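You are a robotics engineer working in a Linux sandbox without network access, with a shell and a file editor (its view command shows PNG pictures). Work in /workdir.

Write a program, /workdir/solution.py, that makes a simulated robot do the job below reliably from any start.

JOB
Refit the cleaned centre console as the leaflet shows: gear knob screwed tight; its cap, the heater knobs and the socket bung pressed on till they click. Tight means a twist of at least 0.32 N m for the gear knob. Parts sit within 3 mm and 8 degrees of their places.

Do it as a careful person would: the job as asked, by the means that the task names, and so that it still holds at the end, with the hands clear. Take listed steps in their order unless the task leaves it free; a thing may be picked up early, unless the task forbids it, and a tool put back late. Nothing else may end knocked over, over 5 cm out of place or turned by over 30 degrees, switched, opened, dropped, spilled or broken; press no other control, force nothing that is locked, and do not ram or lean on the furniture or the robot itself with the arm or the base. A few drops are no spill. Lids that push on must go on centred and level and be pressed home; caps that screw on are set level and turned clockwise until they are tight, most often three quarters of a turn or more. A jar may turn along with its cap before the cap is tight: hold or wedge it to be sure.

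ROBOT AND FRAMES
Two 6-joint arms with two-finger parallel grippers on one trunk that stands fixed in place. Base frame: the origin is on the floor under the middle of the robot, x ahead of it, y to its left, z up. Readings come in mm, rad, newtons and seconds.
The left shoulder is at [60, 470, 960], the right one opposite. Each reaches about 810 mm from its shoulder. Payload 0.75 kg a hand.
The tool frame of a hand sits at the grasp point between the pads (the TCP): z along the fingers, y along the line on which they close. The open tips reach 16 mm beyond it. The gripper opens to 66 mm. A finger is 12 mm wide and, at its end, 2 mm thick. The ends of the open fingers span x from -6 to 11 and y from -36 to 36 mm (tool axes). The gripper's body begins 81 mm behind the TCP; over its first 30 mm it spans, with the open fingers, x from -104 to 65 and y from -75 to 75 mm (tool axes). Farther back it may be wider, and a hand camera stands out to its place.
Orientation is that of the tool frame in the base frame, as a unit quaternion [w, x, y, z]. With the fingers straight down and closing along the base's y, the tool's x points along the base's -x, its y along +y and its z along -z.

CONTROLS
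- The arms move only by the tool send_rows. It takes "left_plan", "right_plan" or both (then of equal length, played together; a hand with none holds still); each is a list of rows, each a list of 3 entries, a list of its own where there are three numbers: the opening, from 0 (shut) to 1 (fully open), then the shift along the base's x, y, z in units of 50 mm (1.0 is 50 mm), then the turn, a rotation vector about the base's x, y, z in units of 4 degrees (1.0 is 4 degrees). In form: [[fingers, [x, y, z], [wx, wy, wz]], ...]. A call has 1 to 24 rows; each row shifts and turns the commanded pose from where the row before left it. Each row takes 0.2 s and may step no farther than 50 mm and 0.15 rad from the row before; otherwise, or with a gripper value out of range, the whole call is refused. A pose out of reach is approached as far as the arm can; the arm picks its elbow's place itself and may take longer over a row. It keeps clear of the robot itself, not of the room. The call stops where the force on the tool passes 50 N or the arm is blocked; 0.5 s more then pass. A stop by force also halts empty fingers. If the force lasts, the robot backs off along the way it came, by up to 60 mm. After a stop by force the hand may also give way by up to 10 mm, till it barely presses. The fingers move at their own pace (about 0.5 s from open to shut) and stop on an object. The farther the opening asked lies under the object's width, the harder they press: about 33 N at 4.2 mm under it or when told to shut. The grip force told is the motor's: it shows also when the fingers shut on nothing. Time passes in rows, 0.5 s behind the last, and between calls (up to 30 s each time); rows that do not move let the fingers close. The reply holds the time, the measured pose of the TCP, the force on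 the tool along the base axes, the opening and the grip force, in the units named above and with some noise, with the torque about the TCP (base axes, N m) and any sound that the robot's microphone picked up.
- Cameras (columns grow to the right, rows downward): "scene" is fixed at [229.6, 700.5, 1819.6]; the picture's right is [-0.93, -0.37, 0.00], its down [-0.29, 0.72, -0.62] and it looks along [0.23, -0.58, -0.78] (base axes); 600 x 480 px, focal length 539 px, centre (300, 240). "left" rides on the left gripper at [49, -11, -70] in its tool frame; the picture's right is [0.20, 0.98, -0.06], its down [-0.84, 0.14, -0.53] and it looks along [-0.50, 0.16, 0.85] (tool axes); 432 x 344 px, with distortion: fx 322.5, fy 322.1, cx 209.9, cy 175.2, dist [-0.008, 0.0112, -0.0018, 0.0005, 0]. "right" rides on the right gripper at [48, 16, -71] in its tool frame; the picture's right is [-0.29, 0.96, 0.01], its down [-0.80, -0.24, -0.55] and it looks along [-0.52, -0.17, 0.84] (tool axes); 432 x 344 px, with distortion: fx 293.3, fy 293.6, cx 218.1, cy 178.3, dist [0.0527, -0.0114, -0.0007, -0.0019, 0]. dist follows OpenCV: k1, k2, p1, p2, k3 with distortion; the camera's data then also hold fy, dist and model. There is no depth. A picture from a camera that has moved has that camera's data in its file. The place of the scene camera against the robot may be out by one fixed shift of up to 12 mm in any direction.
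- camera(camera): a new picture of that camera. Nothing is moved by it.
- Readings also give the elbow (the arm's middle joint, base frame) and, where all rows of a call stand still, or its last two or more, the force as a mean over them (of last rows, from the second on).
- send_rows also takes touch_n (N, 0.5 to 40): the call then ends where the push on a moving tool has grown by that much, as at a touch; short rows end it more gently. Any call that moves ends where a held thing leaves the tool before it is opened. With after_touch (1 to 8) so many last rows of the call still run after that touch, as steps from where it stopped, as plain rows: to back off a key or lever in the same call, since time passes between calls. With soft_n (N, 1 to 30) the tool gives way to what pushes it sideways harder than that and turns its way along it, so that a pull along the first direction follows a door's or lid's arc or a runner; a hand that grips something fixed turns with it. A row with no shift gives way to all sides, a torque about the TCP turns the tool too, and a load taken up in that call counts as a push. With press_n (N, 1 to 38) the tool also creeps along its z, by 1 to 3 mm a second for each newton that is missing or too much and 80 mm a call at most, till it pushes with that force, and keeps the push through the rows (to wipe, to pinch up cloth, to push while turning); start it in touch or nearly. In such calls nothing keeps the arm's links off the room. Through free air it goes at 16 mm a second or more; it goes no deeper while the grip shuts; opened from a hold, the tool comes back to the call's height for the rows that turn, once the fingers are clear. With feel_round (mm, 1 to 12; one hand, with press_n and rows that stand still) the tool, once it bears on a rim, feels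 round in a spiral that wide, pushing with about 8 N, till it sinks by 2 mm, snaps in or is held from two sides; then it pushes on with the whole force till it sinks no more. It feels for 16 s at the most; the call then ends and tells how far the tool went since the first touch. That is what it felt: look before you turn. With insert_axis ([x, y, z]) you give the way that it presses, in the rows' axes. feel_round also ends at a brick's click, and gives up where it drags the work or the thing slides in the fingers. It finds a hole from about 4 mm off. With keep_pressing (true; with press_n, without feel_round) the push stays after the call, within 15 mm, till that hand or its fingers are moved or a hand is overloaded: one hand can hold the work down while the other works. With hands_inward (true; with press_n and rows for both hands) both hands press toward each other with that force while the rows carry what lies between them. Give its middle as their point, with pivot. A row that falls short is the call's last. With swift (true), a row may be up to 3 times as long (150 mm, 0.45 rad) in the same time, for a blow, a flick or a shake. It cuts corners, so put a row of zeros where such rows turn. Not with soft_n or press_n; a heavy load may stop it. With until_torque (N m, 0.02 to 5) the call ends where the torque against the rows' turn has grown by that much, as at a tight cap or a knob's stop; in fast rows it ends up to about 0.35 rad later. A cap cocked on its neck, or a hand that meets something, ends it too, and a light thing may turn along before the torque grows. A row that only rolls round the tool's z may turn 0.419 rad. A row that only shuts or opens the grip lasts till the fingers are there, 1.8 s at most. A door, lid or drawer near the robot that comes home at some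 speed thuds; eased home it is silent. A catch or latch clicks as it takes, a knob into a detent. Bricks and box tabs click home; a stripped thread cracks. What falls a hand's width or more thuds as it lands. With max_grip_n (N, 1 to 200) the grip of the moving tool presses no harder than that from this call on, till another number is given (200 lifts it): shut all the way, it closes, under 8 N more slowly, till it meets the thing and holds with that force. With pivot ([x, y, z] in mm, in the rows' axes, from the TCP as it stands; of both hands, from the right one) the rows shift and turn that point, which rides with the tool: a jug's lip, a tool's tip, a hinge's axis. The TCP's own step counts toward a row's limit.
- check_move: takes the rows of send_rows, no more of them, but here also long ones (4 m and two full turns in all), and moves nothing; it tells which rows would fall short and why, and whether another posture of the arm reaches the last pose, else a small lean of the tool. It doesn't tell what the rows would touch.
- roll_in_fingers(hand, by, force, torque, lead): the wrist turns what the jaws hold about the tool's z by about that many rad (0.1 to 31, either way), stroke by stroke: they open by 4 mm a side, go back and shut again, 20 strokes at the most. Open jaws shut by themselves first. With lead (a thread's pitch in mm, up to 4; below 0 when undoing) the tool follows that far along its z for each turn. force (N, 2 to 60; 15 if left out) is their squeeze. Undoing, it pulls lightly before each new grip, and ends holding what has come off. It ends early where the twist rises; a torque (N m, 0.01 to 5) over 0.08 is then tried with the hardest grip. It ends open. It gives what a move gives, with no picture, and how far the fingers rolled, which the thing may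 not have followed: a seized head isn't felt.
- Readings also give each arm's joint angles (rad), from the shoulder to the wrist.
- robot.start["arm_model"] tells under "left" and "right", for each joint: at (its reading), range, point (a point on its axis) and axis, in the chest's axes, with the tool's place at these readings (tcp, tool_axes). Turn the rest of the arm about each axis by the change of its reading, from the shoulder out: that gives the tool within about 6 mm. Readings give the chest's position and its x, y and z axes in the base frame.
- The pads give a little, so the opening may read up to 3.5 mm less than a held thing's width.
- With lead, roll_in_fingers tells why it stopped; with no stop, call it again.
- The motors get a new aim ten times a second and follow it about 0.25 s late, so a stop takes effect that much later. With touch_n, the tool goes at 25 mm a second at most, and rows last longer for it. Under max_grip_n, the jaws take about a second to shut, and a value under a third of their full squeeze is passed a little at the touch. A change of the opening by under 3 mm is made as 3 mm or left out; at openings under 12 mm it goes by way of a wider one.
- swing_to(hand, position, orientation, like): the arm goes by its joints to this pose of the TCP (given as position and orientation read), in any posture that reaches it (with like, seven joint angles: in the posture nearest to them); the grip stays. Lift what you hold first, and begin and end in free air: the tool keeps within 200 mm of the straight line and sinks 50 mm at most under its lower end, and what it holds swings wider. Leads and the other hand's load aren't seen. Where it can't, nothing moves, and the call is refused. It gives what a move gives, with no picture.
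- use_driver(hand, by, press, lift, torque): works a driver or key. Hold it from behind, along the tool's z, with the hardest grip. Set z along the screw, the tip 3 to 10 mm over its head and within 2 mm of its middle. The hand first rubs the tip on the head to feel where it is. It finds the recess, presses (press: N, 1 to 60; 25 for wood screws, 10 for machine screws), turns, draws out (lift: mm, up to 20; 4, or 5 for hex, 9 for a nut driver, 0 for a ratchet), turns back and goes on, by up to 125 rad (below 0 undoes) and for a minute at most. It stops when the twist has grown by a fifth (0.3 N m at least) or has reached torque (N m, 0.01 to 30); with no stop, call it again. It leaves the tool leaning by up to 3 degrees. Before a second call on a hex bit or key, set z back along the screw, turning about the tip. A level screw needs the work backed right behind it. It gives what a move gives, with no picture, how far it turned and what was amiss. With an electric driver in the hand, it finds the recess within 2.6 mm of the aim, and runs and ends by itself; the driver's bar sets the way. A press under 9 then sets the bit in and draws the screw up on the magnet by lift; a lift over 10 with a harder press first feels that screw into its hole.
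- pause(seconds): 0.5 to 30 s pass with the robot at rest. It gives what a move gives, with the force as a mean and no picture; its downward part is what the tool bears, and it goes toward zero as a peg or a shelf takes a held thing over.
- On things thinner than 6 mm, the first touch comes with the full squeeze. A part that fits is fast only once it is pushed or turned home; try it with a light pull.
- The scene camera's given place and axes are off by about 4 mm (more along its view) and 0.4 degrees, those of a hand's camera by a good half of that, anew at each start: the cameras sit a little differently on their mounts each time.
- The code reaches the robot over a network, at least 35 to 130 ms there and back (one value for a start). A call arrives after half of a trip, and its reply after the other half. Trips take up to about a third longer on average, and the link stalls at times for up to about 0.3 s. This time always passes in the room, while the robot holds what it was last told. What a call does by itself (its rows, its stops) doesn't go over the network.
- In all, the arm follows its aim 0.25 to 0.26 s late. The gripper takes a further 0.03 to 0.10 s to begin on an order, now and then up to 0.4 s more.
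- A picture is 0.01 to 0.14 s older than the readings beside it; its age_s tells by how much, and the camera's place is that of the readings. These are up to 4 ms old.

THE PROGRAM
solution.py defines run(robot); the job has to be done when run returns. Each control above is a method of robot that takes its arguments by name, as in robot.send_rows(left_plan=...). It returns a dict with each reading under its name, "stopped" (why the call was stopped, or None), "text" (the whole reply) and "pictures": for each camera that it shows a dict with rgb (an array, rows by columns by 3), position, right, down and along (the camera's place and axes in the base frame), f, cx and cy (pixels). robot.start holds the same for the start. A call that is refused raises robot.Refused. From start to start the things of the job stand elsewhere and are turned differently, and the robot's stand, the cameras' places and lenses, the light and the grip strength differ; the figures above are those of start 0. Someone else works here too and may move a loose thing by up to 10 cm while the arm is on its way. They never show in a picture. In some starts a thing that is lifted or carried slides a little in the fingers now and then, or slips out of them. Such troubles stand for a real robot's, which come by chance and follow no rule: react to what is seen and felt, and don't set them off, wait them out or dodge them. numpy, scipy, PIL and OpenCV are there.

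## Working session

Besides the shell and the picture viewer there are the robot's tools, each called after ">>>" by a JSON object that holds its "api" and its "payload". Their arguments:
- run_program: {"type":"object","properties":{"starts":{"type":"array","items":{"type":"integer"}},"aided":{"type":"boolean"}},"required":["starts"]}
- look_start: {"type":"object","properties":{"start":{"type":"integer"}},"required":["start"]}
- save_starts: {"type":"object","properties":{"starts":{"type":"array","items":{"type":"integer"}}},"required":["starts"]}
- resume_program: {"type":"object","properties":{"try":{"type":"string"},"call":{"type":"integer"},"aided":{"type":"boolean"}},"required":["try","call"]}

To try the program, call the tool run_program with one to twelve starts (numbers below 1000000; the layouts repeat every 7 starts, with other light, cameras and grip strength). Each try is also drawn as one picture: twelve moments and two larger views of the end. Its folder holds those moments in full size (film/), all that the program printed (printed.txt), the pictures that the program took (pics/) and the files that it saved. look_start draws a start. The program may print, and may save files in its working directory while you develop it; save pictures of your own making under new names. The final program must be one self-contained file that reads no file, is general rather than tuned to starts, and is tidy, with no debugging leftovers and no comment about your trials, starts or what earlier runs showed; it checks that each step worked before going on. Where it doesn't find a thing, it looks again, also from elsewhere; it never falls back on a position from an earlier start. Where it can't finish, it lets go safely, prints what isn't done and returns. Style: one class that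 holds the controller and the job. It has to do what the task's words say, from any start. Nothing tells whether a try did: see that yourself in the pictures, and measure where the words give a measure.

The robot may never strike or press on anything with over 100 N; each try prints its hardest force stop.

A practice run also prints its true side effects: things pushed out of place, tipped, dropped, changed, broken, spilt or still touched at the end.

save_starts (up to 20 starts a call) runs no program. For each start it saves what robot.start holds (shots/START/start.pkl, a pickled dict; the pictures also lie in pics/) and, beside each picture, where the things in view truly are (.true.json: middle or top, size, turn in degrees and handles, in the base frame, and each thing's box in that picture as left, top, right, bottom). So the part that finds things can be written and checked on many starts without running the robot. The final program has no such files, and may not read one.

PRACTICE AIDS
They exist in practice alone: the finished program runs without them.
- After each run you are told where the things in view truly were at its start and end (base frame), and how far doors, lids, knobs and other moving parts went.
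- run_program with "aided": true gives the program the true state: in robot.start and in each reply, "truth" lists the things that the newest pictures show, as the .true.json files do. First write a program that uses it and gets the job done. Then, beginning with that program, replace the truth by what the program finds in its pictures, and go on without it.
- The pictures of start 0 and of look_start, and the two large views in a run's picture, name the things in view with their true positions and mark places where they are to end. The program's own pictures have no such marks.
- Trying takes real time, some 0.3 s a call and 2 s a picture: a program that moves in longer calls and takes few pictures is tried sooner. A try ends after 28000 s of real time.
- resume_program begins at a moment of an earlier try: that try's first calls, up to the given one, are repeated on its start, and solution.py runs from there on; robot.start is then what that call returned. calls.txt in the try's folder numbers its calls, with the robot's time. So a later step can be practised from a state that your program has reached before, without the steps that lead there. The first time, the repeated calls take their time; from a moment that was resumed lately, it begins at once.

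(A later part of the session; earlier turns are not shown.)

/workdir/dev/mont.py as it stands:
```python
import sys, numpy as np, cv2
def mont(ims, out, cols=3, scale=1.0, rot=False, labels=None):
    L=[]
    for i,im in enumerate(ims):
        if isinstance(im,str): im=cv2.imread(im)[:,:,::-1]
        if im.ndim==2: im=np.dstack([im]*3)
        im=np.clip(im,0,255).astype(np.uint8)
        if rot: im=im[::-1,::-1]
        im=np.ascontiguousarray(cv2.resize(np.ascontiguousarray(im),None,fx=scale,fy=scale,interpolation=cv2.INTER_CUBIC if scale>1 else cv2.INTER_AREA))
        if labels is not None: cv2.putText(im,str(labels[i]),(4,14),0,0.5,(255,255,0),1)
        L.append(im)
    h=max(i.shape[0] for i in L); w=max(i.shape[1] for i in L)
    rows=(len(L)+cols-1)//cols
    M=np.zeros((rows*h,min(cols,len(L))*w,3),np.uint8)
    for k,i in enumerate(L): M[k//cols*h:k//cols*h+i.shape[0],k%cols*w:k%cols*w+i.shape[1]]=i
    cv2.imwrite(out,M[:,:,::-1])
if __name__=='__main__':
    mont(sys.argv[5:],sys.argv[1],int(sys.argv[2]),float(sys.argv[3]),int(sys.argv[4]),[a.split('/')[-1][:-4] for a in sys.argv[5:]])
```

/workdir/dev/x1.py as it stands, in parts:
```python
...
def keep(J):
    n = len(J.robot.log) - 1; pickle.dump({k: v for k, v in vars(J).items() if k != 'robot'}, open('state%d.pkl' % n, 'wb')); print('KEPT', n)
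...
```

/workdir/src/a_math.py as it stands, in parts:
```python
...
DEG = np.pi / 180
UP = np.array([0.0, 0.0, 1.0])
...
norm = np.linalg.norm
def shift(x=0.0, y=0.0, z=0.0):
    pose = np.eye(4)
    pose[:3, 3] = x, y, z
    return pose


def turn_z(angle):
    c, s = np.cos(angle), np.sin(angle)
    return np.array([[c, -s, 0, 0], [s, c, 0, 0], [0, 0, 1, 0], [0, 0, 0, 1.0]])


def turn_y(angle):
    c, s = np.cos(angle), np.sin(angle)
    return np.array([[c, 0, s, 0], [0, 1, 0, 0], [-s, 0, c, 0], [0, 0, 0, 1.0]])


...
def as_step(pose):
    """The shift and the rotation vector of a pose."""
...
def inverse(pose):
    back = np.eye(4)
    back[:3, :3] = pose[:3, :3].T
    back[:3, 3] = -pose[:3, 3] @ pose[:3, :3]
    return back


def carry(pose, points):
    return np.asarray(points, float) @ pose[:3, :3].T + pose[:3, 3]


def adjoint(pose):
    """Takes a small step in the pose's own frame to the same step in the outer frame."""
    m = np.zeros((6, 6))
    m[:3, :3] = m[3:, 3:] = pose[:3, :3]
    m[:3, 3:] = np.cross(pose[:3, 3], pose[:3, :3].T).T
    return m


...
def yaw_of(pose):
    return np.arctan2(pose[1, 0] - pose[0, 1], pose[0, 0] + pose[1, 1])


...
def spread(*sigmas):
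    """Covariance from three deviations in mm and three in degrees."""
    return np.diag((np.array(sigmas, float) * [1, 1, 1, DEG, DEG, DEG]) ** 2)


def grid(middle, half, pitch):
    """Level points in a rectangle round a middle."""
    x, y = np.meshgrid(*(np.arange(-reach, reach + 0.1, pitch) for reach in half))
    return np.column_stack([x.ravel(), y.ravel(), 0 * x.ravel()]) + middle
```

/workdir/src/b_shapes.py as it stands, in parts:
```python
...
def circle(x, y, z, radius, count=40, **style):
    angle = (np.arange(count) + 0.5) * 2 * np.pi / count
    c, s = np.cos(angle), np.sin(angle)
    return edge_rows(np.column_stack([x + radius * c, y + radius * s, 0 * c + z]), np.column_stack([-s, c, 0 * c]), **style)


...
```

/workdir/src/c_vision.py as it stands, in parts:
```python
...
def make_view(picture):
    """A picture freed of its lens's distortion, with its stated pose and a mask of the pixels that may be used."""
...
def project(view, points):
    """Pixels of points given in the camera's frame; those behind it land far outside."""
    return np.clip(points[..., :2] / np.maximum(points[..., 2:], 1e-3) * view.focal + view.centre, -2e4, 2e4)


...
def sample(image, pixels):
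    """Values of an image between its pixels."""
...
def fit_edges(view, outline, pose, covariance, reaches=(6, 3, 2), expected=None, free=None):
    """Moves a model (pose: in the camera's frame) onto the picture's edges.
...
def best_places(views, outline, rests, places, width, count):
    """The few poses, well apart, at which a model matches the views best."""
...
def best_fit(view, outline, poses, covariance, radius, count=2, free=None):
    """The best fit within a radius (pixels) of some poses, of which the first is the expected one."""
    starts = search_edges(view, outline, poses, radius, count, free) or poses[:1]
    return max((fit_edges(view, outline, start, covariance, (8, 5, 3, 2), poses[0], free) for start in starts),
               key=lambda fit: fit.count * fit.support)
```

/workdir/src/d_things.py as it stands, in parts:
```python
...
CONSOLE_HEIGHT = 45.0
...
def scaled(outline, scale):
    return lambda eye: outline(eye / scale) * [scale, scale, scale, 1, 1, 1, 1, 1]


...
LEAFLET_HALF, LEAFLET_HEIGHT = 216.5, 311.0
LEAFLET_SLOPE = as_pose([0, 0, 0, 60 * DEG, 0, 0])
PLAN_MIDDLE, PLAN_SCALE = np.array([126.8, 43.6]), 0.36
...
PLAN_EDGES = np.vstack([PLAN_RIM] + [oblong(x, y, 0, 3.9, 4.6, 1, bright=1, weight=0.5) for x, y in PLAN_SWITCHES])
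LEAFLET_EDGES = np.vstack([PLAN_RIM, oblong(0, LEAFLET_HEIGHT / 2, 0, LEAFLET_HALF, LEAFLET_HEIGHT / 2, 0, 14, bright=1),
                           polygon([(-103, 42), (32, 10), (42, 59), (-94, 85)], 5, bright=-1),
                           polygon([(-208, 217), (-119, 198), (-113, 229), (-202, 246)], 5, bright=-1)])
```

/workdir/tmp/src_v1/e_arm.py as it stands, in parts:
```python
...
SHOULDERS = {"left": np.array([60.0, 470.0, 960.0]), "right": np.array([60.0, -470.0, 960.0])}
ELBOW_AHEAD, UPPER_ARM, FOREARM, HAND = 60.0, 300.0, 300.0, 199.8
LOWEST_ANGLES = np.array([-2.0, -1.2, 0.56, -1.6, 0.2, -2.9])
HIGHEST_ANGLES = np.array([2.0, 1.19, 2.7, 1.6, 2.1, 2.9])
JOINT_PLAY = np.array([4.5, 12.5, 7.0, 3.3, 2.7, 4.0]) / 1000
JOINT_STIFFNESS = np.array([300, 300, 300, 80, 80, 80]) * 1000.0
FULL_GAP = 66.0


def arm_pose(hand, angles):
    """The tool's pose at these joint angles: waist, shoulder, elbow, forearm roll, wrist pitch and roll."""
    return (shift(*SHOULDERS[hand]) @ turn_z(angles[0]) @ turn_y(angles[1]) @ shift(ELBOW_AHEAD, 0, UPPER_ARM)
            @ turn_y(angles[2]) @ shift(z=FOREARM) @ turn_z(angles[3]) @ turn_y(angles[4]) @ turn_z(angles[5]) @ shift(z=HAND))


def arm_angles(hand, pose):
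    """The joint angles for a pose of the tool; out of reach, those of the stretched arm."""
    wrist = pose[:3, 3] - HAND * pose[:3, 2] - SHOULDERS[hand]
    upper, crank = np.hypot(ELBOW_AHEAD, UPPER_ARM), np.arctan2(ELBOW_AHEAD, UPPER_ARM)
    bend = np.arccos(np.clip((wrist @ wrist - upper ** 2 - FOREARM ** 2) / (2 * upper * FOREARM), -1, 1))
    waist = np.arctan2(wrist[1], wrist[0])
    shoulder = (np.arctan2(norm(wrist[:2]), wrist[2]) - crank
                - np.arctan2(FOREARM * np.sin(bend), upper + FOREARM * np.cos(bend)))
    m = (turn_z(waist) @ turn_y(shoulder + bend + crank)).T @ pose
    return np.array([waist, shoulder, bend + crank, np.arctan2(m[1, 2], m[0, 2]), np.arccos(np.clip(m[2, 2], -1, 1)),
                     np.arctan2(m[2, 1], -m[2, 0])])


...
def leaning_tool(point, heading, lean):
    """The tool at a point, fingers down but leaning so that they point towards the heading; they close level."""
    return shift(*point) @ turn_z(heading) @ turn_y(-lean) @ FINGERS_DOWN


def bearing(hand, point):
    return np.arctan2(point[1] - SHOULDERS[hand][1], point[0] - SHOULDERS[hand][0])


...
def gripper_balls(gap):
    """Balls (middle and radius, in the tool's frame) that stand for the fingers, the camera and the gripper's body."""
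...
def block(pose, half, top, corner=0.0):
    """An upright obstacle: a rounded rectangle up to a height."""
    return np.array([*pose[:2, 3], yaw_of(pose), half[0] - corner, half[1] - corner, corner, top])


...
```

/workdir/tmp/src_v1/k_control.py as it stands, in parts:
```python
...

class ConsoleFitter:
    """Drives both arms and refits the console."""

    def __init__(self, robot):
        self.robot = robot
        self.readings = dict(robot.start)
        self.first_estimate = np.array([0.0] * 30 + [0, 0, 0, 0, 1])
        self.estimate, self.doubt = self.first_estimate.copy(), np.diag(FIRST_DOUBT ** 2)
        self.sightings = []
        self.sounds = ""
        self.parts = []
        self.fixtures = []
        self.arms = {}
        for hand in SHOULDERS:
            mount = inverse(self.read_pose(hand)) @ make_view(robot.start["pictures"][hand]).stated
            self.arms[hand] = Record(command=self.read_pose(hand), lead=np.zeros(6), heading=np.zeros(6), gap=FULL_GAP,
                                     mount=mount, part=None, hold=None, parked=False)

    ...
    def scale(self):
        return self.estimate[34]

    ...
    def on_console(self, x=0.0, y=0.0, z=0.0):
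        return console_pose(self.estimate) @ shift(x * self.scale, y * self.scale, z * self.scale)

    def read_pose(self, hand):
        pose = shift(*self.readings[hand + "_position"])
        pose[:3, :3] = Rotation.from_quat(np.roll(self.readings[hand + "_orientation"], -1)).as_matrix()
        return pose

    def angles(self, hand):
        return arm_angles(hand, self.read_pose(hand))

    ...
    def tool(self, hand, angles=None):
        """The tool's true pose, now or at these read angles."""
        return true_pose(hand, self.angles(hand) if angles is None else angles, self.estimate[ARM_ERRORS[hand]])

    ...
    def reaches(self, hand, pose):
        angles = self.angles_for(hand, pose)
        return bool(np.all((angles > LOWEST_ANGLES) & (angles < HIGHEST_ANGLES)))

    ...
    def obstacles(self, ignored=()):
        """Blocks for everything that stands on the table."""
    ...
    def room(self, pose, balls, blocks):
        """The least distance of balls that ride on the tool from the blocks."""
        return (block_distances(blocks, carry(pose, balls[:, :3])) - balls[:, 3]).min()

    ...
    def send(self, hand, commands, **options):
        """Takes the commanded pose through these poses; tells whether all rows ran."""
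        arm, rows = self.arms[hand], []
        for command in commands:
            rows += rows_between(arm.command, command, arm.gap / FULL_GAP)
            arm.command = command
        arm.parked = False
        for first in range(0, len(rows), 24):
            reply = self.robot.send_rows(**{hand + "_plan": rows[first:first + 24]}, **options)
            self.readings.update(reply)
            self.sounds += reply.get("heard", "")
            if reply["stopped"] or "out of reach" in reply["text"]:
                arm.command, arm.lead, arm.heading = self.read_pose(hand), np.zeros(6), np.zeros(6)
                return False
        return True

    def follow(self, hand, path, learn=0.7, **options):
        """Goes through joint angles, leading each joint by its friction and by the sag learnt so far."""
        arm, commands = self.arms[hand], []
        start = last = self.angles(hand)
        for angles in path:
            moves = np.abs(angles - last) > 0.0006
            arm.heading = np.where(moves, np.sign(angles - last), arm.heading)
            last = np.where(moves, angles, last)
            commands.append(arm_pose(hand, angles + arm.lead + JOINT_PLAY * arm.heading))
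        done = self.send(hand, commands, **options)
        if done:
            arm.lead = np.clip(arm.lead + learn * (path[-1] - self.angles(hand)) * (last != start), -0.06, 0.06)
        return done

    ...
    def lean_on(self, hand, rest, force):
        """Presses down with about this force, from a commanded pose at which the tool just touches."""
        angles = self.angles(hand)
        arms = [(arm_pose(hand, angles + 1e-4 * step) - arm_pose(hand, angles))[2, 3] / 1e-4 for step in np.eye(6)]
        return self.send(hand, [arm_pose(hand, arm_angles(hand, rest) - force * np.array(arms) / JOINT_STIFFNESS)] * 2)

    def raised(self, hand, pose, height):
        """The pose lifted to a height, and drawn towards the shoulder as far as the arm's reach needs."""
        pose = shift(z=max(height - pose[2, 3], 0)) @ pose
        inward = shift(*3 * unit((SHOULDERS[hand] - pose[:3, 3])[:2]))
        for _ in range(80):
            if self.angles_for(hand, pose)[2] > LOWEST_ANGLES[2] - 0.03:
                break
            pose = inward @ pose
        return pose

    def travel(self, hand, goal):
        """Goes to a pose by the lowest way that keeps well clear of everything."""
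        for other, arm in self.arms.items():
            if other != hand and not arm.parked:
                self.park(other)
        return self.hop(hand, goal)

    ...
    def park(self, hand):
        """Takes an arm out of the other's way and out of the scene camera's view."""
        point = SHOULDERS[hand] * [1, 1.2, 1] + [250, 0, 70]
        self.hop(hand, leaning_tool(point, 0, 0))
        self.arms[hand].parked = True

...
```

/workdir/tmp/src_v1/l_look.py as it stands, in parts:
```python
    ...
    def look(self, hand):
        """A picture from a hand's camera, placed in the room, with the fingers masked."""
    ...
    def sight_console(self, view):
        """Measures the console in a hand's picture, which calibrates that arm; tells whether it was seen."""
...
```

```bash
cd /workdir && python - <<'EOF'
s=open('src/e_arm.py').read()
a=s.index('def arm_pose'); b=s.index('def arm_angles')
s=s[:a]+'''def arm_frames(hand, angles):
    """The poses of elbow, wrist and tool at these joint angles: waist, shoulder, elbow, forearm roll, wrist pitch and roll."""
    elbow = shift(*SHOULDERS[hand]) @ turn_z(angles[0]) @ turn_y(angles[1]) @ shift(ELBOW_AHEAD, 0, UPPER_ARM) @ turn_y(angles[2])
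    wrist = elbow @ shift(z=FOREARM) @ turn_z(angles[3]) @ turn_y(angles[4]) @ turn_z(angles[5])
    return elbow, wrist, wrist @ shift(z=HAND)


def arm_pose(hand, angles):
    return arm_frames(hand, angles)[2]


def joint_give(angles, weights):
    """How far each joint gives under weights (N) that hang at the elbow, the wrist and the tool."""
    energy = [np.array(arm_frames("left", angles + 1e-4 * step))[:, 2, 3] @ weights for step in np.eye(7, 6)]
    return (energy[6] - energy[:6]) / 1e-4 / JOINT_STIFFNESS


'''+s[b:]
s=s.replace("FULL_GAP = 66.0","ARM_WEIGHTS = (14.3, 4.9, 2.2)\nFULL_GAP = 66.0").replace("[4.5, 12.5, 7.0, 3.3, 2.7, 4.0]","[4.5, 13.5, 7.5, 2.8, 2.5, 4.2]")
open('src/e_arm.py','w').write(s)
s=open('src/k_control.py').read()
s=s.replace('''            self.arms[hand] = Record(command=self.read_pose(hand), lead=np.zeros(6), heading=np.zeros(6), gap=FULL_GAP,
                                     mount=mount, part=None, hold=None, parked=False)''','''            command = arm_pose(hand, self.angles(hand) - joint_give(self.angles(hand), ARM_WEIGHTS))
            self.arms[hand] = Record(command=command, lead=np.zeros(6), heading=np.zeros(6), gap=FULL_GAP,
                                     mount=mount, part=None, hold=None, parked=False)''')
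s=s.replace("        self.fixtures = []\n","        self.fixtures = []\n        self.scene_error = np.eye(4)\n")
s=s.replace('''            if reply["stopped"] or "out of reach" in reply["text"]:
                arm.command, arm.lead, arm.heading = self.read_pose(hand), np.zeros(6), np.zeros(6)''','''            if reply["stopped"]:
                arm.command, arm.lead = self.read_pose(hand), np.zeros(6)''')
s=s.replace("angles + arm.lead + JOINT_PLAY * arm.heading))","angles - joint_give(angles, ARM_WEIGHTS) + JOINT_PLAY * arm.heading + arm.lead))")
s=s.replace("leading each joint by its friction and by the sag learnt so far","leading each joint by its sag, its friction and the rest learnt so far")
a=s.index("        angles = self.angles(hand)\n        arms = [("); b=s.index("    def raised")
s=s[:a]+'''        return self.send(hand, [arm_pose(hand, arm_angles(hand, rest) + joint_give(self.angles(hand), (0, 0, force)))] * 2)

'''+s[b:]
open('src/k_control.py','w').write(s)
EOF
cat > src/n_survey.py <<'EOF'

    # ------------------------------------------------------------ finding things

    def viewpoint(self, hand, point, distance, turn=0, lean=-15):
        """A pose from which a hand's camera looks at a point, as steeply as the arm's reach allows."""
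        balls, blocks = gripper_balls(FULL_GAP), self.obstacles()
        for extra, lean in itertools.product((0, 60, 150, 300), range(lean, 46, 3)):
            pose = leaning_tool((0, 0, 0), bearing(hand, point) + turn * DEG, lean * DEG)
            pose[:3, 3] = point - carry(pose @ self.mount(hand), np.array([0, -0.1, 1]) * (distance + extra))
            if self.reaches(hand, pose) and self.room(pose, balls, blocks) > 20:
                return pose
        return None

    def look_at(self, hand, point, distance, **how):
        pose = self.viewpoint(hand, point, distance, **how)
        if pose is not None:
            self.travel(hand, pose)
        return self.look(hand)

    def look_from_above(self):
        view = make_view(self.robot.camera(camera="scene")["pictures"]["scene"])
        view.pose = self.scene_error @ view.stated
        return view

    def overviews(self, first):
        """The given view and then, one by one, views of the bench's middle from both hands."""
        yield first
        for y, (hand, shoulder) in itertools.product((0.4, 0.1), SHOULDERS.items()):
            self.travel(hand, leaning_tool((340, y * shoulder[1], 1070), -np.sign(shoulder[1]) * 1.7 * y, 5 * DEG))
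            yield self.look(hand)

    def find_console(self, first):
        """Sets the first estimate of the console's place and of the scale."""
        places = grid(BENCH_MIDDLE + CONSOLE_HEIGHT * UP, (180, 300), 7)
        for view in self.overviews(first):
            for yaw in (-90, 90):
                fits = []
                for size in (0.94, 1.0, 1.06):
                    outline, rests = scaled(console_outline, size), [turn_z((yaw + turn) * DEG) for turn in range(-44, 45, 4)]
                    fits += [(fit_edges(view, outline, inverse(view.pose) @ pose, spread(40, 40, 40, 1, 1, 3), (8, 5, 3, 2)), size)
                             for pose in best_places([view], outline, rests, places, 3, 2)]
                fit, size = max(fits, key=lambda item: item[0].count * item[0].support)
                if fit.support > 0.62 and fit.seen > 0.4:
                    pose, gain = settled(view, view.pose @ fit.pose @ shift(z=-CONSOLE_HEIGHT * size), BENCH_MIDDLE[2])
                    self.first_estimate[30:] = *pose[:3, 3] + CONSOLE_HEIGHT * size * gain * UP, yaw_of(pose), size * gain
                    self.estimate = self.first_estimate.copy()
                    return
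        raise Unfinished("the console was not found")

    def calibrate(self, hand):
        """Looks at the console from several postures, which tells how the arm's readings are off."""
        end = min((-1, 1), key=lambda side: norm(self.on_console(100 * side)[:3, 3] - SHOULDERS[hand]))
        count = 0
        for x, distance, turn, lean, gap in ((130, 230, 0, 0, 66), (150, 150, 50, 0, 44), (150, 150, -50, 0, 66),
                                             (90, 230, 0, 25, 34), (110, 200, 25, 10, 66), (110, 200, -25, 10, 66)):
            self.arms[hand].gap = gap
            count += self.sight_console(self.look_at(hand, self.on_console(end * x)[:3, 3], distance, turn=turn, lean=lean))
            if count == 4:
                break
        self.arms[hand].gap = FULL_GAP
        if count < 3:
            raise Unfinished(f"the {hand} hand's camera could not measure the console")

    def place_scene_camera(self, view):
        """Corrects the scene camera's pose so that it sees the console where the hands measured it."""
        fit = best_fit(view, scaled(console_outline, self.scale), [inverse(view.pose) @ self.on_console()],
                       spread(15, 15, 15, 0.5, 0.5, 0.7), 22)
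        if fit.support > 0.6:
            view.pose = self.on_console() @ inverse(fit.pose)
            self.scene_error = view.pose @ inverse(view.stated)

    def find_leaflet(self, first):
        """The leaflet's pose and scale; from then on the hands keep clear of it."""
        places = grid(self.on_console(0, 0, -CONSOLE_HEIGHT)[:3, 3] + [250, 0, 0], (230, 330), 7)
        rests = [turn_z(yaw * DEG) @ LEAFLET_SLOPE for yaw in range(-134, -45, 4)]
        for view in self.overviews(first):
            fit = max((fit_edges(view, lambda eye: LEAFLET_EDGES, inverse(view.pose) @ pose, spread(30, 30, 30, 1.5, 3, 2), (8, 6, 4, 2))
                       for pose in best_places([view], lambda eye: LEAFLET_EDGES, rests, places, 3, 4)), key=lambda f: f.count)
            if fit.support > 0.6 and fit.seen > 0.4:
                pose, size = settled(view, view.pose @ fit.pose, self.table)
                for up in range(0, int(LEAFLET_HEIGHT * size), 25):
                    foot = shift(*carry(pose, (0, up, 0))) @ turn_z(yaw_of(pose))
                    self.fixtures.append(block(foot @ shift(y=30), (LEAFLET_HALF * size + 3, 30), foot[2, 3] + 20))
                return pose, size
        raise Unfinished("the leaflet was not found")
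EOF
python - <<'EOF'
s=open('/workdir/src/c_vision.py').read()
s+='''def settled(view, pose, height):
    """A pose moved along the line of sight to a height, and how much larger the thing is if it stands there."""
    sight = pose[:3, 3] - view.pose[:3, 3]
    gain = (height - view.pose[2, 3]) / sight[2]
    return shift(*(gain - 1) * sight) @ pose, gain


'''
open('/workdir/src/c_vision.py','w').write(s)
s=open('/workdir/src/k_control.py').read()
s=s.replace('''class ConsoleFitter:''','''class Unfinished(Exception):
    """The job cannot go on."""


class ConsoleFitter:''')
open('/workdir/src/k_control.py','w').write(s)
s=open('/workdir/src/e_arm.py').read()
s=s.replace("ELBOW_AHEAD, UP","BENCH_MIDDLE = np.array([530.0, 0.0, 740.0])  # only where the first search is centred\nELBOW_AHEAD, UP",1)
open('/workdir/src/e_arm.py','w').write(s)
EOF
cat > dev/x5.py <<'EOF'
def main(J, robot):
    for h in J.arms: J.park(h)
    sc = J.look_from_above(); J.find_console(sc); print(J.estimate[30:])
    views = []; saved = {}
    for h in J.arms:
        J.calibrate(h); print(J.estimate[30:], J.arms[h].lead * 1000)
        if h == 'left': J.place_scene_camera(sc); L, size = J.find_leaflet(sc); print('leaflet', L[:3, 3], yaw_of(L) / DEG, size)
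        sg = -1 if h == 'left' else 1
        for x, y in ((240, -170), (240, 10), (240, 190), (410, 190), (410, 10), (410, -170)):
            views.append(J.look_at(h, J.on_console(sg * x, y, -45)[:3, 3], 280))
        print(J.arms[h].lead * 1000)
    lv = J.look_at('right', carry(L, size * np.array([*PLAN_MIDDLE, 0])), 200, lean=24)
    for v in views + [sc, lv]: v.slopes = {}
    pickle.dump((views, sc, lv, L, size, J.estimate), open('views.pkl', 'wb')); keep(J)
EOF
python dev/build.py dev/dbg.py dev/x1.py dev/x5.py
```

```text
(no output)
```

>>> {"api": "run_program", "payload": {"starts": [7,15,9,10,11,12,13], "aided": true}}

```text
start 7: the program ran to its end; ended at 87 s after 46 calls; force stops 0; side effects: none; picture: runs/017_start7/film.png
truly, at the start (base frame, mm): centre console middle [547.0, -70.0, 805.0], turned -80.0 degrees; red switch middle [545.0, 271.0, 755.0], turned -105.0 degrees; blue switch middle [446.0, 196.0, 755.0], turned -82.0 degrees; yellow switch middle [451.0, 373.0, 755.0], turned -102.0 degrees; orange switch middle [515.0, 212.0, 755.0], turned -132.0 degrees; green switch middle [519.0, 332.0, 755.0], turned -91.0 degrees; white switch middle [487.0, 259.0, 755.0], turned -85.0 degrees; cup liner middle [488.0, -359.0, 767.0], turned -78.0 degrees; cup liner middle [411.0, -478.0, 767.0], turned -82.0 degrees; coin holder middle [538.0, -497.0, 757.0], turned -74.0 degrees; gear gaiter middle [605.0, -371.0, 771.0], turned -100.0 degrees; gaiter collar middle [746.0, 319.0, 747.0], turned -89.0 degrees; gear knob middle [731.0, -341.0, 766.0], turned -93.0 degrees; knob cap middle [705.0, -502.0, 749.0], turned -100.0 degrees; heater knob middle [642.0, 216.0, 752.0], turned -97.0 degrees; heater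 knob middle [620.0, 314.0, 752.0], turned -83.0 degrees
truly, at the end (base frame, mm): centre console middle [547.0, -70.0, 805.0], turned -80.0 degrees; red switch middle [545.0, 271.0, 755.0], turned -105.0 degrees; blue switch middle [446.0, 196.0, 755.0], turned -82.0 degrees; yellow switch middle [451.0, 373.0, 755.0], turned -102.0 degrees; orange switch middle [515.0, 212.0, 755.0], turned -132.0 degrees; green switch middle [519.0, 332.0, 755.0], turned -91.0 degrees; white switch middle [487.0, 259.0, 755.0], turned -85.0 degrees; cup liner middle [488.0, -359.0, 767.0], turned -78.0 degrees; cup liner middle [411.0, -478.0, 767.0], turned -82.0 degrees; coin holder middle [538.0, -497.0, 757.0], turned -74.0 degrees; gear gaiter middle [605.0, -371.0, 771.0], turned -100.0 degrees; gaiter collar middle [746.0, 319.0, 747.0], turned -89.0 degrees; gear knob middle [731.0, -341.0, 766.0], turned -93.0 degrees; knob cap middle [705.0, -502.0, 749.0], turned -100.0 degrees; heater knob middle [642.0, 216.0, 752.0], turned -97.0 degrees; heater knob middle [620.0, 314.0, 752.0], turned -83.0 degrees
[552.65 -75.44 788.98  -1.39   1.09]
[545.62 -70.06 790.77  -1.4    1.08] [-2.18 -1.    3.21  1.79 -4.51 -6.25]
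leaflet [ 810.51 -144.56  742.31] -92.271159871899 1.0104232063909488
[-2.12 -0.7   1.1   0.63  0.42  1.69]
[546.65 -68.72 790.45  -1.4    1.08] [-0.06 -1.84  4.86  1.44 -3.57 -3.07]
[-1.11  1.8  -4.74  1.31  2.36 -0.79]
KEPT 46

start 15: the program ran to its end; ended at 87 s after 47 calls; force stops 0; side effects: none; picture: runs/017_start15/film.png
truly, at the start (base frame, mm): centre console middle [504.0, -127.0, 789.0], turned -76.0 degrees; red switch middle [351.0, 226.0, 743.0], turned -100.0 degrees; blue switch middle [277.0, 12.0, 743.0], turned -88.0 degrees; yellow switch middle [360.0, 342.0, 743.0], turned -91.0 degrees; orange switch middle [253.0, 59.0, 743.0], turned -126.0 degrees; green switch middle [316.0, 84.0, 743.0], turned -124.0 degrees; white switch middle [307.0, 281.0, 743.0], turned -97.0 degrees; cup liner middle [373.0, -375.0, 754.0], turned -84.0 degrees; cup liner middle [423.0, -473.0, 754.0], turned -51.0 degrees; coin holder middle [608.0, -530.0, 744.0], turned -64.0 degrees; gear gaiter middle [548.0, -406.0, 757.0], turned -70.0 degrees; gaiter collar middle [599.0, 325.0, 735.0], turned -51.0 degrees; gear knob middle [723.0, -258.0, 753.0], turned -103.0 degrees; knob cap middle [722.0, -393.0, 738.0], turned -93.0 degrees; heater knob middle [429.0, 133.0, 740.0], turned -87.0 degrees; heater knob middle [446.0, 207.0, 740.0], turned -114.0 degrees
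truly, at the end (base frame, mm): centre console middle [504.0, -127.0, 789.0], turned -76.0 degrees; red switch middle [351.0, 226.0, 743.0], turned -100.0 degrees; blue switch middle [277.0, 12.0, 743.0], turned -88.0 degrees; yellow switch middle [360.0, 342.0, 743.0], turned -91.0 degrees; orange switch middle [253.0, 59.0, 743.0], turned -126.0 degrees; green switch middle [316.0, 84.0, 743.0], turned -124.0 degrees; white switch middle [307.0, 281.0, 743.0], turned -97.0 degrees; cup liner middle [373.0, -375.0, 754.0], turned -84.0 degrees; cup liner middle [423.0, -473.0, 754.0], turned -51.0 degrees; coin holder middle [608.0, -530.0, 744.0], turned -64.0 degrees; gear gaiter middle [548.0, -406.0, 757.0], turned -70.0 degrees; gaiter collar middle [599.0, 325.0, 735.0], turned -51.0 degrees; gear knob middle [723.0, -258.0, 753.0], turned -103.0 degrees; knob cap middle [722.0, -393.0, 738.0], turned -93.0 degrees; heater knob middle [429.0, 133.0, 740.0], turned -87.0 degrees; heater knob middle [446.0, 207.0, 740.0], turned -114.0 degrees
[ 501.76 -139.42  783.52   -1.33    0.97]
[ 507.21 -118.29  775.12   -1.32    0.98] [ 0.88 -5.21  0.02 -2.16 -0.82  3.55]
leaflet [654.9   44.62 730.91] -63.06531107915281 0.9506840727981987
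[-2.24 -1.16 -2.07  1.    3.39  7.18]
[ 508.74 -118.84  774.78   -1.32    0.98] [-1.99 -2.46 -0.15  4.84 -0.1  -4.66]
[ 0.86  1.69 -2.13 -1.27  1.33  1.4 ]
KEPT 47

start 9: the program ran to its end; ended at 84 s after 46 calls; force stops 0; side effects: none; picture: runs/017_start9/film.png
truly, at the start (base frame, mm): centre console middle [584.0, -61.0, 803.0], turned -88.0 degrees; red switch middle [415.0, 225.0, 755.0], turned -100.0 degrees; blue switch middle [364.0, 31.0, 755.0], turned -50.0 degrees; white switch middle [478.0, 332.0, 755.0], turned -52.0 degrees; orange switch middle [317.0, 90.0, 755.0], turned -109.0 degrees; yellow switch middle [420.0, 319.0, 755.0], turned -87.0 degrees; green switch middle [309.0, 242.0, 755.0], turned -79.0 degrees; cup liner middle [477.0, -387.0, 766.0], turned -85.0 degrees; cup liner middle [543.0, -533.0, 766.0], turned -80.0 degrees; coin holder middle [662.0, -495.0, 756.0], turned -74.0 degrees; gear gaiter middle [602.0, -405.0, 769.0], turned -73.0 degrees; gaiter collar middle [681.0, 296.0, 746.0], turned -103.0 degrees; gear knob middle [743.0, -304.0, 765.0], turned -68.0 degrees; knob cap middle [673.0, -346.0, 749.0], turned -90.0 degrees; heater knob middle [557.0, 239.0, 751.0], turned -44.0 degrees; heater knob middle [475.0, 240.0, 751.0], turned -80.0 degrees
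truly, at the end (base frame, mm): centre console middle [584.0, -61.0, 803.0], turned -88.0 degrees; red switch middle [415.0, 225.0, 755.0], turned -100.0 degrees; blue switch middle [364.0, 31.0, 755.0], turned -50.0 degrees; white switch middle [478.0, 332.0, 755.0], turned -52.0 degrees; orange switch middle [317.0, 90.0, 755.0], turned -109.0 degrees; yellow switch middle [420.0, 319.0, 755.0], turned -87.0 degrees; green switch middle [309.0, 242.0, 755.0], turned -79.0 degrees; cup liner middle [477.0, -387.0, 766.0], turned -85.0 degrees; cup liner middle [543.0, -533.0, 766.0], turned -80.0 degrees; coin holder middle [662.0, -495.0, 756.0], turned -74.0 degrees; gear gaiter middle [602.0, -405.0, 769.0], turned -73.0 degrees; gaiter collar middle [681.0, 296.0, 746.0], turned -103.0 degrees; gear knob middle [743.0, -304.0, 765.0], turned -68.0 degrees; knob cap middle [673.0, -346.0, 749.0], turned -90.0 degrees; heater knob middle [557.0, 239.0, 751.0], turned -44.0 degrees; heater knob middle [475.0, 240.0, 751.0], turned -80.0 degrees
[586.71 -69.81 787.14  -1.54   1.05]
[577.25 -66.05 788.98  -1.54   1.06] [ 1.55 -3.91  3.01 -4.18  1.14  2.41]
leaflet [ 795.68 -147.24  741.44] -85.84506605406013 1.0297869343129131
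[-0.44  1.96 -8.31 -0.67  9.52  6.03]
[580.94 -64.57 788.97  -1.54   1.06] [-0.64 -0.22 -4.69  1.19  1.99 -2.22]
[-3.08 -2.02 -0.64 -1.13  1.99 -0.22]
KEPT 46

start 10: the program ran to its end; ended at 87 s after 49 calls; force stops 0; side effects: none; picture: runs/017_start10/film.png
truly, at the start (base frame, mm): centre console middle [522.0, -181.0, 791.0], turned -97.0 degrees; red switch middle [495.0, 214.0, 748.0], turned -105.0 degrees; blue switch middle [420.0, 96.0, 748.0], turned -105.0 degrees; green switch middle [418.0, 150.0, 748.0], turned -90.0 degrees; orange switch middle [513.0, 100.0, 748.0], turned -92.0 degrees; yellow switch middle [481.0, 318.0, 748.0], turned -94.0 degrees; white switch middle [617.0, 313.0, 748.0], turned -129.0 degrees; cup liner middle [369.0, -329.0, 758.0], turned -71.0 degrees; cup liner middle [361.0, -419.0, 758.0], turned -81.0 degrees; coin holder middle [512.0, -556.0, 749.0], turned -101.0 degrees; gear gaiter middle [470.0, -457.0, 761.0], turned -87.0 degrees; gaiter collar middle [740.0, 256.0, 740.0], turned -99.0 degrees; gear knob middle [625.0, -442.0, 757.0], turned -112.0 degrees; knob cap middle [726.0, -423.0, 742.0], turned -79.0 degrees; heater knob middle [550.0, 194.0, 745.0], turned -93.0 degrees; heater knob middle [550.0, 248.0, 745.0], turned -77.0 degrees
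truly, at the end (base frame, mm): centre console middle [522.0, -181.0, 791.0], turned -97.0 degrees; red switch middle [495.0, 214.0, 748.0], turned -105.0 degrees; blue switch middle [420.0, 96.0, 748.0], turned -105.0 degrees; green switch middle [418.0, 150.0, 748.0], turned -90.0 degrees; orange switch middle [513.0, 100.0, 748.0], turned -92.0 degrees; yellow switch middle [481.0, 318.0, 748.0], turned -94.0 degrees; white switch middle [617.0, 313.0, 748.0], turned -129.0 degrees; coin holder middle [512.0, -556.0, 749.0], turned -101.0 degrees; gear gaiter middle [470.0, -457.0, 761.0], turned -87.0 degrees; gear knob middle [625.0, -442.0, 757.0], turned -112.0 degrees; heater knob middle [550.0, 194.0, 745.0], turned -93.0 degrees; heater knob middle [550.0, 248.0, 745.0], turned -77.0 degrees; leaflet middle [807.0, -115.0, 875.0], turned -89.0 degrees
[ 513.75 -185.92  782.59   -1.78    0.95]
[ 501.98 -193.47  778.01   -1.71    0.94] [-0.54 -0.65  5.17 -1.37 -6.59  0.99]
leaflet [ 700.51 -119.43  735.52] -89.21282671550168 1.0070235655987105
[-3.65 -1.94  4.86  2.99 -4.05 -2.37]
[ 521.95 -182.09  777.83   -1.69    0.95] [ 0.8  -0.32  0.16  6.56 -2.43 -5.39]
[-2.61  0.02  0.54 -0.5  -0.02 -2.6 ]
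KEPT 49

start 11: the program ran to its end; ended at 83 s after 46 calls; force stops 0; side effects: none; picture: runs/017_start11/film.png
truly, at the start (base frame, mm): centre console middle [521.0, -13.0, 800.0], turned -101.0 degrees; red switch middle [483.0, 301.0, 755.0], turned -80.0 degrees; blue switch middle [365.0, 231.0, 755.0], turned -118.0 degrees; green switch middle [384.0, 312.0, 755.0], turned -123.0 degrees; orange switch middle [415.0, 217.0, 755.0], turned -96.0 degrees; white switch middle [503.0, 344.0, 755.0], turned -81.0 degrees; yellow switch middle [414.0, 414.0, 755.0], turned -79.0 degrees; cup liner middle [493.0, -314.0, 766.0], turned -74.0 degrees; cup liner middle [506.0, -438.0, 766.0], turned -46.0 degrees; coin holder middle [619.0, -435.0, 756.0], turned -90.0 degrees; gear gaiter middle [587.0, -311.0, 769.0], turned -81.0 degrees; gaiter collar middle [647.0, 392.0, 747.0], turned -94.0 degrees; gear knob middle [686.0, -283.0, 765.0], turned -115.0 degrees; knob cap middle [675.0, -363.0, 750.0], turned -101.0 degrees; heater knob middle [678.0, 161.0, 752.0], turned -48.0 degrees; heater knob middle [586.0, 262.0, 752.0], turned -66.0 degrees
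truly, at the end (base frame, mm): centre console middle [521.0, -13.0, 800.0], turned -101.0 degrees; red switch middle [483.0, 301.0, 755.0], turned -80.0 degrees; blue switch middle [365.0, 231.0, 755.0], turned -118.0 degrees; green switch middle [384.0, 312.0, 755.0], turned -123.0 degrees; orange switch middle [415.0, 217.0, 755.0], turned -96.0 degrees; white switch middle [503.0, 344.0, 755.0], turned -81.0 degrees; yellow switch middle [414.0, 414.0, 755.0], turned -79.0 degrees; cup liner middle [493.0, -314.0, 766.0], turned -74.0 degrees; cup liner middle [506.0, -438.0, 766.0], turned -46.0 degrees; coin holder middle [619.0, -435.0, 756.0], turned -90.0 degrees; gear gaiter middle [587.0, -311.0, 769.0], turned -81.0 degrees; gaiter collar middle [647.0, 392.0, 747.0], turned -94.0 degrees; gear knob middle [686.0, -283.0, 765.0], turned -115.0 degrees; knob cap middle [675.0, -363.0, 750.0], turned -101.0 degrees; heater knob middle [678.0, 161.0, 752.0], turned -48.0 degrees; heater knob middle [586.0, 262.0, 752.0], turned -66.0 degrees
[515.2  -17.28 783.3   -1.76   0.96]
[518.94 -18.89 785.04  -1.77   0.97] [ 0.2  -2.6   5.3   1.7  -3.64  0.79]
leaflet [809.11 -91.49 741.52] -68.1555414223247 1.0144762761784898
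[-0.6  -6.09 12.1   1.46 -5.39 -2.69]
[525.22 -10.62 786.11  -1.76   0.97] [-0.85  0.96 -6.74  2.32  6.6  -3.55]
[  0.     6.67 -10.72  -3.22   5.48  -4.02]
KEPT 46

start 12: the program ran to its end; ended at 82 s after 46 calls; force stops 0; side effects: none; picture: runs/017_start12/film.png
truly, at the start (base frame, mm): centre console middle [497.0, -20.0, 805.0], turned -91.0 degrees; red switch middle [423.0, 317.0, 761.0], turned -93.0 degrees; blue switch middle [360.0, 195.0, 761.0], turned -85.0 degrees; green switch middle [377.0, 373.0, 761.0], turned -73.0 degrees; orange switch middle [449.0, 256.0, 761.0], turned -83.0 degrees; white switch middle [461.0, 412.0, 761.0], turned -102.0 degrees; yellow switch middle [384.0, 453.0, 761.0], turned -110.0 degrees; cup liner middle [435.0, -297.0, 771.0], turned -97.0 degrees; cup liner middle [437.0, -403.0, 771.0], turned -79.0 degrees; coin holder middle [589.0, -416.0, 762.0], turned -103.0 degrees; gear gaiter middle [558.0, -323.0, 774.0], turned -76.0 degrees; gaiter collar middle [619.0, 451.0, 753.0], turned -57.0 degrees; gear knob middle [665.0, -291.0, 770.0], turned -88.0 degrees; knob cap middle [733.0, -366.0, 755.0], turned -99.0 degrees; heater knob middle [541.0, 326.0, 758.0], turned -88.0 degrees; heater knob middle [541.0, 407.0, 758.0], turned -66.0 degrees
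truly, at the end (base frame, mm): centre console middle [497.0, -20.0, 805.0], turned -91.0 degrees; red switch middle [423.0, 317.0, 761.0], turned -93.0 degrees; blue switch middle [360.0, 195.0, 761.0], turned -85.0 degrees; green switch middle [377.0, 373.0, 761.0], turned -73.0 degrees; orange switch middle [449.0, 256.0, 761.0], turned -83.0 degrees; white switch middle [461.0, 412.0, 761.0], turned -102.0 degrees; yellow switch middle [384.0, 453.0, 761.0], turned -110.0 degrees; cup liner middle [435.0, -297.0, 771.0], turned -97.0 degrees; cup liner middle [437.0, -403.0, 771.0], turned -79.0 degrees; coin holder middle [589.0, -416.0, 762.0], turned -103.0 degrees; gear gaiter middle [558.0, -323.0, 774.0], turned -76.0 degrees; gaiter collar middle [619.0, 451.0, 753.0], turned -57.0 degrees; gear knob middle [665.0, -291.0, 770.0], turned -88.0 degrees; knob cap middle [733.0, -366.0, 755.0], turned -99.0 degrees; heater knob middle [541.0, 326.0, 758.0], turned -88.0 degrees; heater knob middle [541.0, 407.0, 758.0], turned -66.0 degrees
[492.96 -22.52 784.16  -1.59   0.98]
[497.73 -19.02 793.23  -1.59   0.97] [-0.83  1.22 -0.7   0.67 -1.   -0.56]
leaflet [774.52 -61.38 749.55] -71.13281674691179 0.9957765437102597
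[  0.17   7.16 -10.5    3.86   6.69   4.42]
[496.4  -25.03 793.16  -1.59   0.97] [-0.41 -0.29 -1.99  4.97  2.62 -5.53]
[-0.86 -3.34 -0.76 -0.23  5.54 -3.18]
KEPT 46

start 13: the program ran to its end; ended at 83 s after 46 calls; force stops 0; side effects: none; picture: runs/017_start13/film.png
truly, at the start (base frame, mm): centre console middle [533.0, -30.0, 785.0], turned -69.0 degrees; red switch middle [468.0, 206.0, 742.0], turned -73.0 degrees; blue switch middle [380.0, 196.0, 742.0], turned -72.0 degrees; green switch middle [403.0, 279.0, 742.0], turned -90.0 degrees; orange switch middle [320.0, 217.0, 742.0], turned -73.0 degrees; white switch middle [280.0, 336.0, 742.0], turned -113.0 degrees; yellow switch middle [332.0, 343.0, 742.0], turned -44.0 degrees; cup liner middle [410.0, -238.0, 753.0], turned -56.0 degrees; cup liner middle [479.0, -333.0, 753.0], turned -49.0 degrees; coin holder middle [572.0, -411.0, 743.0], turned -46.0 degrees; gear gaiter middle [572.0, -288.0, 755.0], turned -58.0 degrees; gaiter collar middle [668.0, 382.0, 735.0], turned -70.0 degrees; gear knob middle [675.0, -252.0, 752.0], turned -99.0 degrees; knob cap middle [744.0, -391.0, 737.0], turned -107.0 degrees; heater knob middle [523.0, 309.0, 740.0], turned -83.0 degrees; heater knob middle [570.0, 346.0, 740.0], turned -102.0 degrees
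truly, at the end (base frame, mm): centre console middle [533.0, -30.0, 785.0], turned -69.0 degrees; red switch middle [468.0, 206.0, 742.0], turned -73.0 degrees; blue switch middle [380.0, 196.0, 742.0], turned -72.0 degrees; green switch middle [403.0, 279.0, 742.0], turned -90.0 degrees; orange switch middle [320.0, 217.0, 742.0], turned -73.0 degrees; white switch middle [280.0, 336.0, 742.0], turned -113.0 degrees; yellow switch middle [332.0, 343.0, 742.0], turned -44.0 degrees; cup liner middle [410.0, -238.0, 753.0], turned -56.0 degrees; cup liner middle [479.0, -333.0, 753.0], turned -49.0 degrees; coin holder middle [572.0, -411.0, 743.0], turned -46.0 degrees; gear gaiter middle [572.0, -288.0, 755.0], turned -58.0 degrees; gaiter collar middle [668.0, 382.0, 735.0], turned -70.0 degrees; gear knob middle [675.0, -252.0, 752.0], turned -99.0 degrees; knob cap middle [744.0, -391.0, 737.0], turned -107.0 degrees; heater knob middle [523.0, 309.0, 740.0], turned -83.0 degrees; heater knob middle [570.0, 346.0, 740.0], turned -102.0 degrees
[523.28 -43.21 781.09  -1.2    0.91]
[539.52 -29.86 773.41  -1.2    0.93] [ 1.25 -2.85  3.71 -8.85 -0.9   8.54]
leaflet [782.17 -89.58 731.57] -83.87786627968106 0.9786427269304416
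[-3.02  3.72 -7.82  1.28  3.25  1.93]
[531.95 -30.99 772.65  -1.21   0.93] [-0.79 -5.34 10.34  1.75 -5.58 -3.98]
[-3.38 -2.25  2.13 -2.25 -0.84 -3.1 ]
KEPT 46
```

```bash
cd /workdir && cat > tmp/a.py <<'EOF'
exec(open('/workdir/dev/lib.py').read())
views,sc,lv,L,size,est=pickle.load(open('runs/017_start15/views.pkl','rb'))
mont([v.rgb*(.5+.5*v.free[...,None]) for v in views],'tmp/m.png',4,0.9,True)
ims=[]
for s in (7,15,9,10,11,12,13):
    views,sc,lv,L,size,est=pickle.load(open(f'runs/017_start{s}/views.pkl','rb'))
    o=scaled(lambda e:PLAN_EDGES,size); A=adjoint(shift(*PLAN_MIDDLE*size))
    f=best_fit(lv,o,[inverse(lv.pose)@L@shift(z=z) for z in (0,-10,10,-20,20)],A@spread(15,15,15,2,2,2)@A.T,50,3); print(s,f.support,f.seen,as_step(inverse(L)@lv.pose@f.pose).round(2))
    g=np.stack(np.meshgrid(PLAN_MIDDLE[0]+np.linspace(-80,80,480),PLAN_MIDDLE[1]+np.linspace(35,-35,210),[0]),-1)[:,:,0]*size
    im=sample(lv.rgb,project(lv,carry(f.pose,g))).astype('u1').copy()
    for p in PLAN_EDGES: cv2.circle(im,(int((p[0]-PLAN_MIDDLE[0]+80)*3),int((35-p[1]+PLAN_MIDDLE[1])*3)),1,(255,0,255),-1)
    ims.append(im)
mont(ims,'tmp/m2.png',3)
EOF
python tmp/a.py
```

```text
7 0.8807148268281378 0.8943661971830986 [ 6.56  5.01  4.29  0.02 -0.04 -0.  ]
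15 0.8523382655992975 0.9014084507042254 [ 6.58  4.06  5.55  0.01 -0.01  0.  ]
9 0.8799123989907313 0.8556338028169014 [-9.42  7.43  2.69  0.01 -0.    0.  ]
10 0.870693207176683 0.7887323943661971 [ 2.62 10.95  0.42  0.   -0.01  0.01]
11 0.8854682509522739 1.0 [-2.46 11.94  2.83  0.03  0.02  0.01]
12 0.9184361527069291 0.8943661971830986 [10.59  3.87  6.72  0.04 -0.   -0.  ]
13 0.8679028631752304 0.9225352112676056 [10.11  0.78 11.85  0.02 -0.02 -0.01]
```

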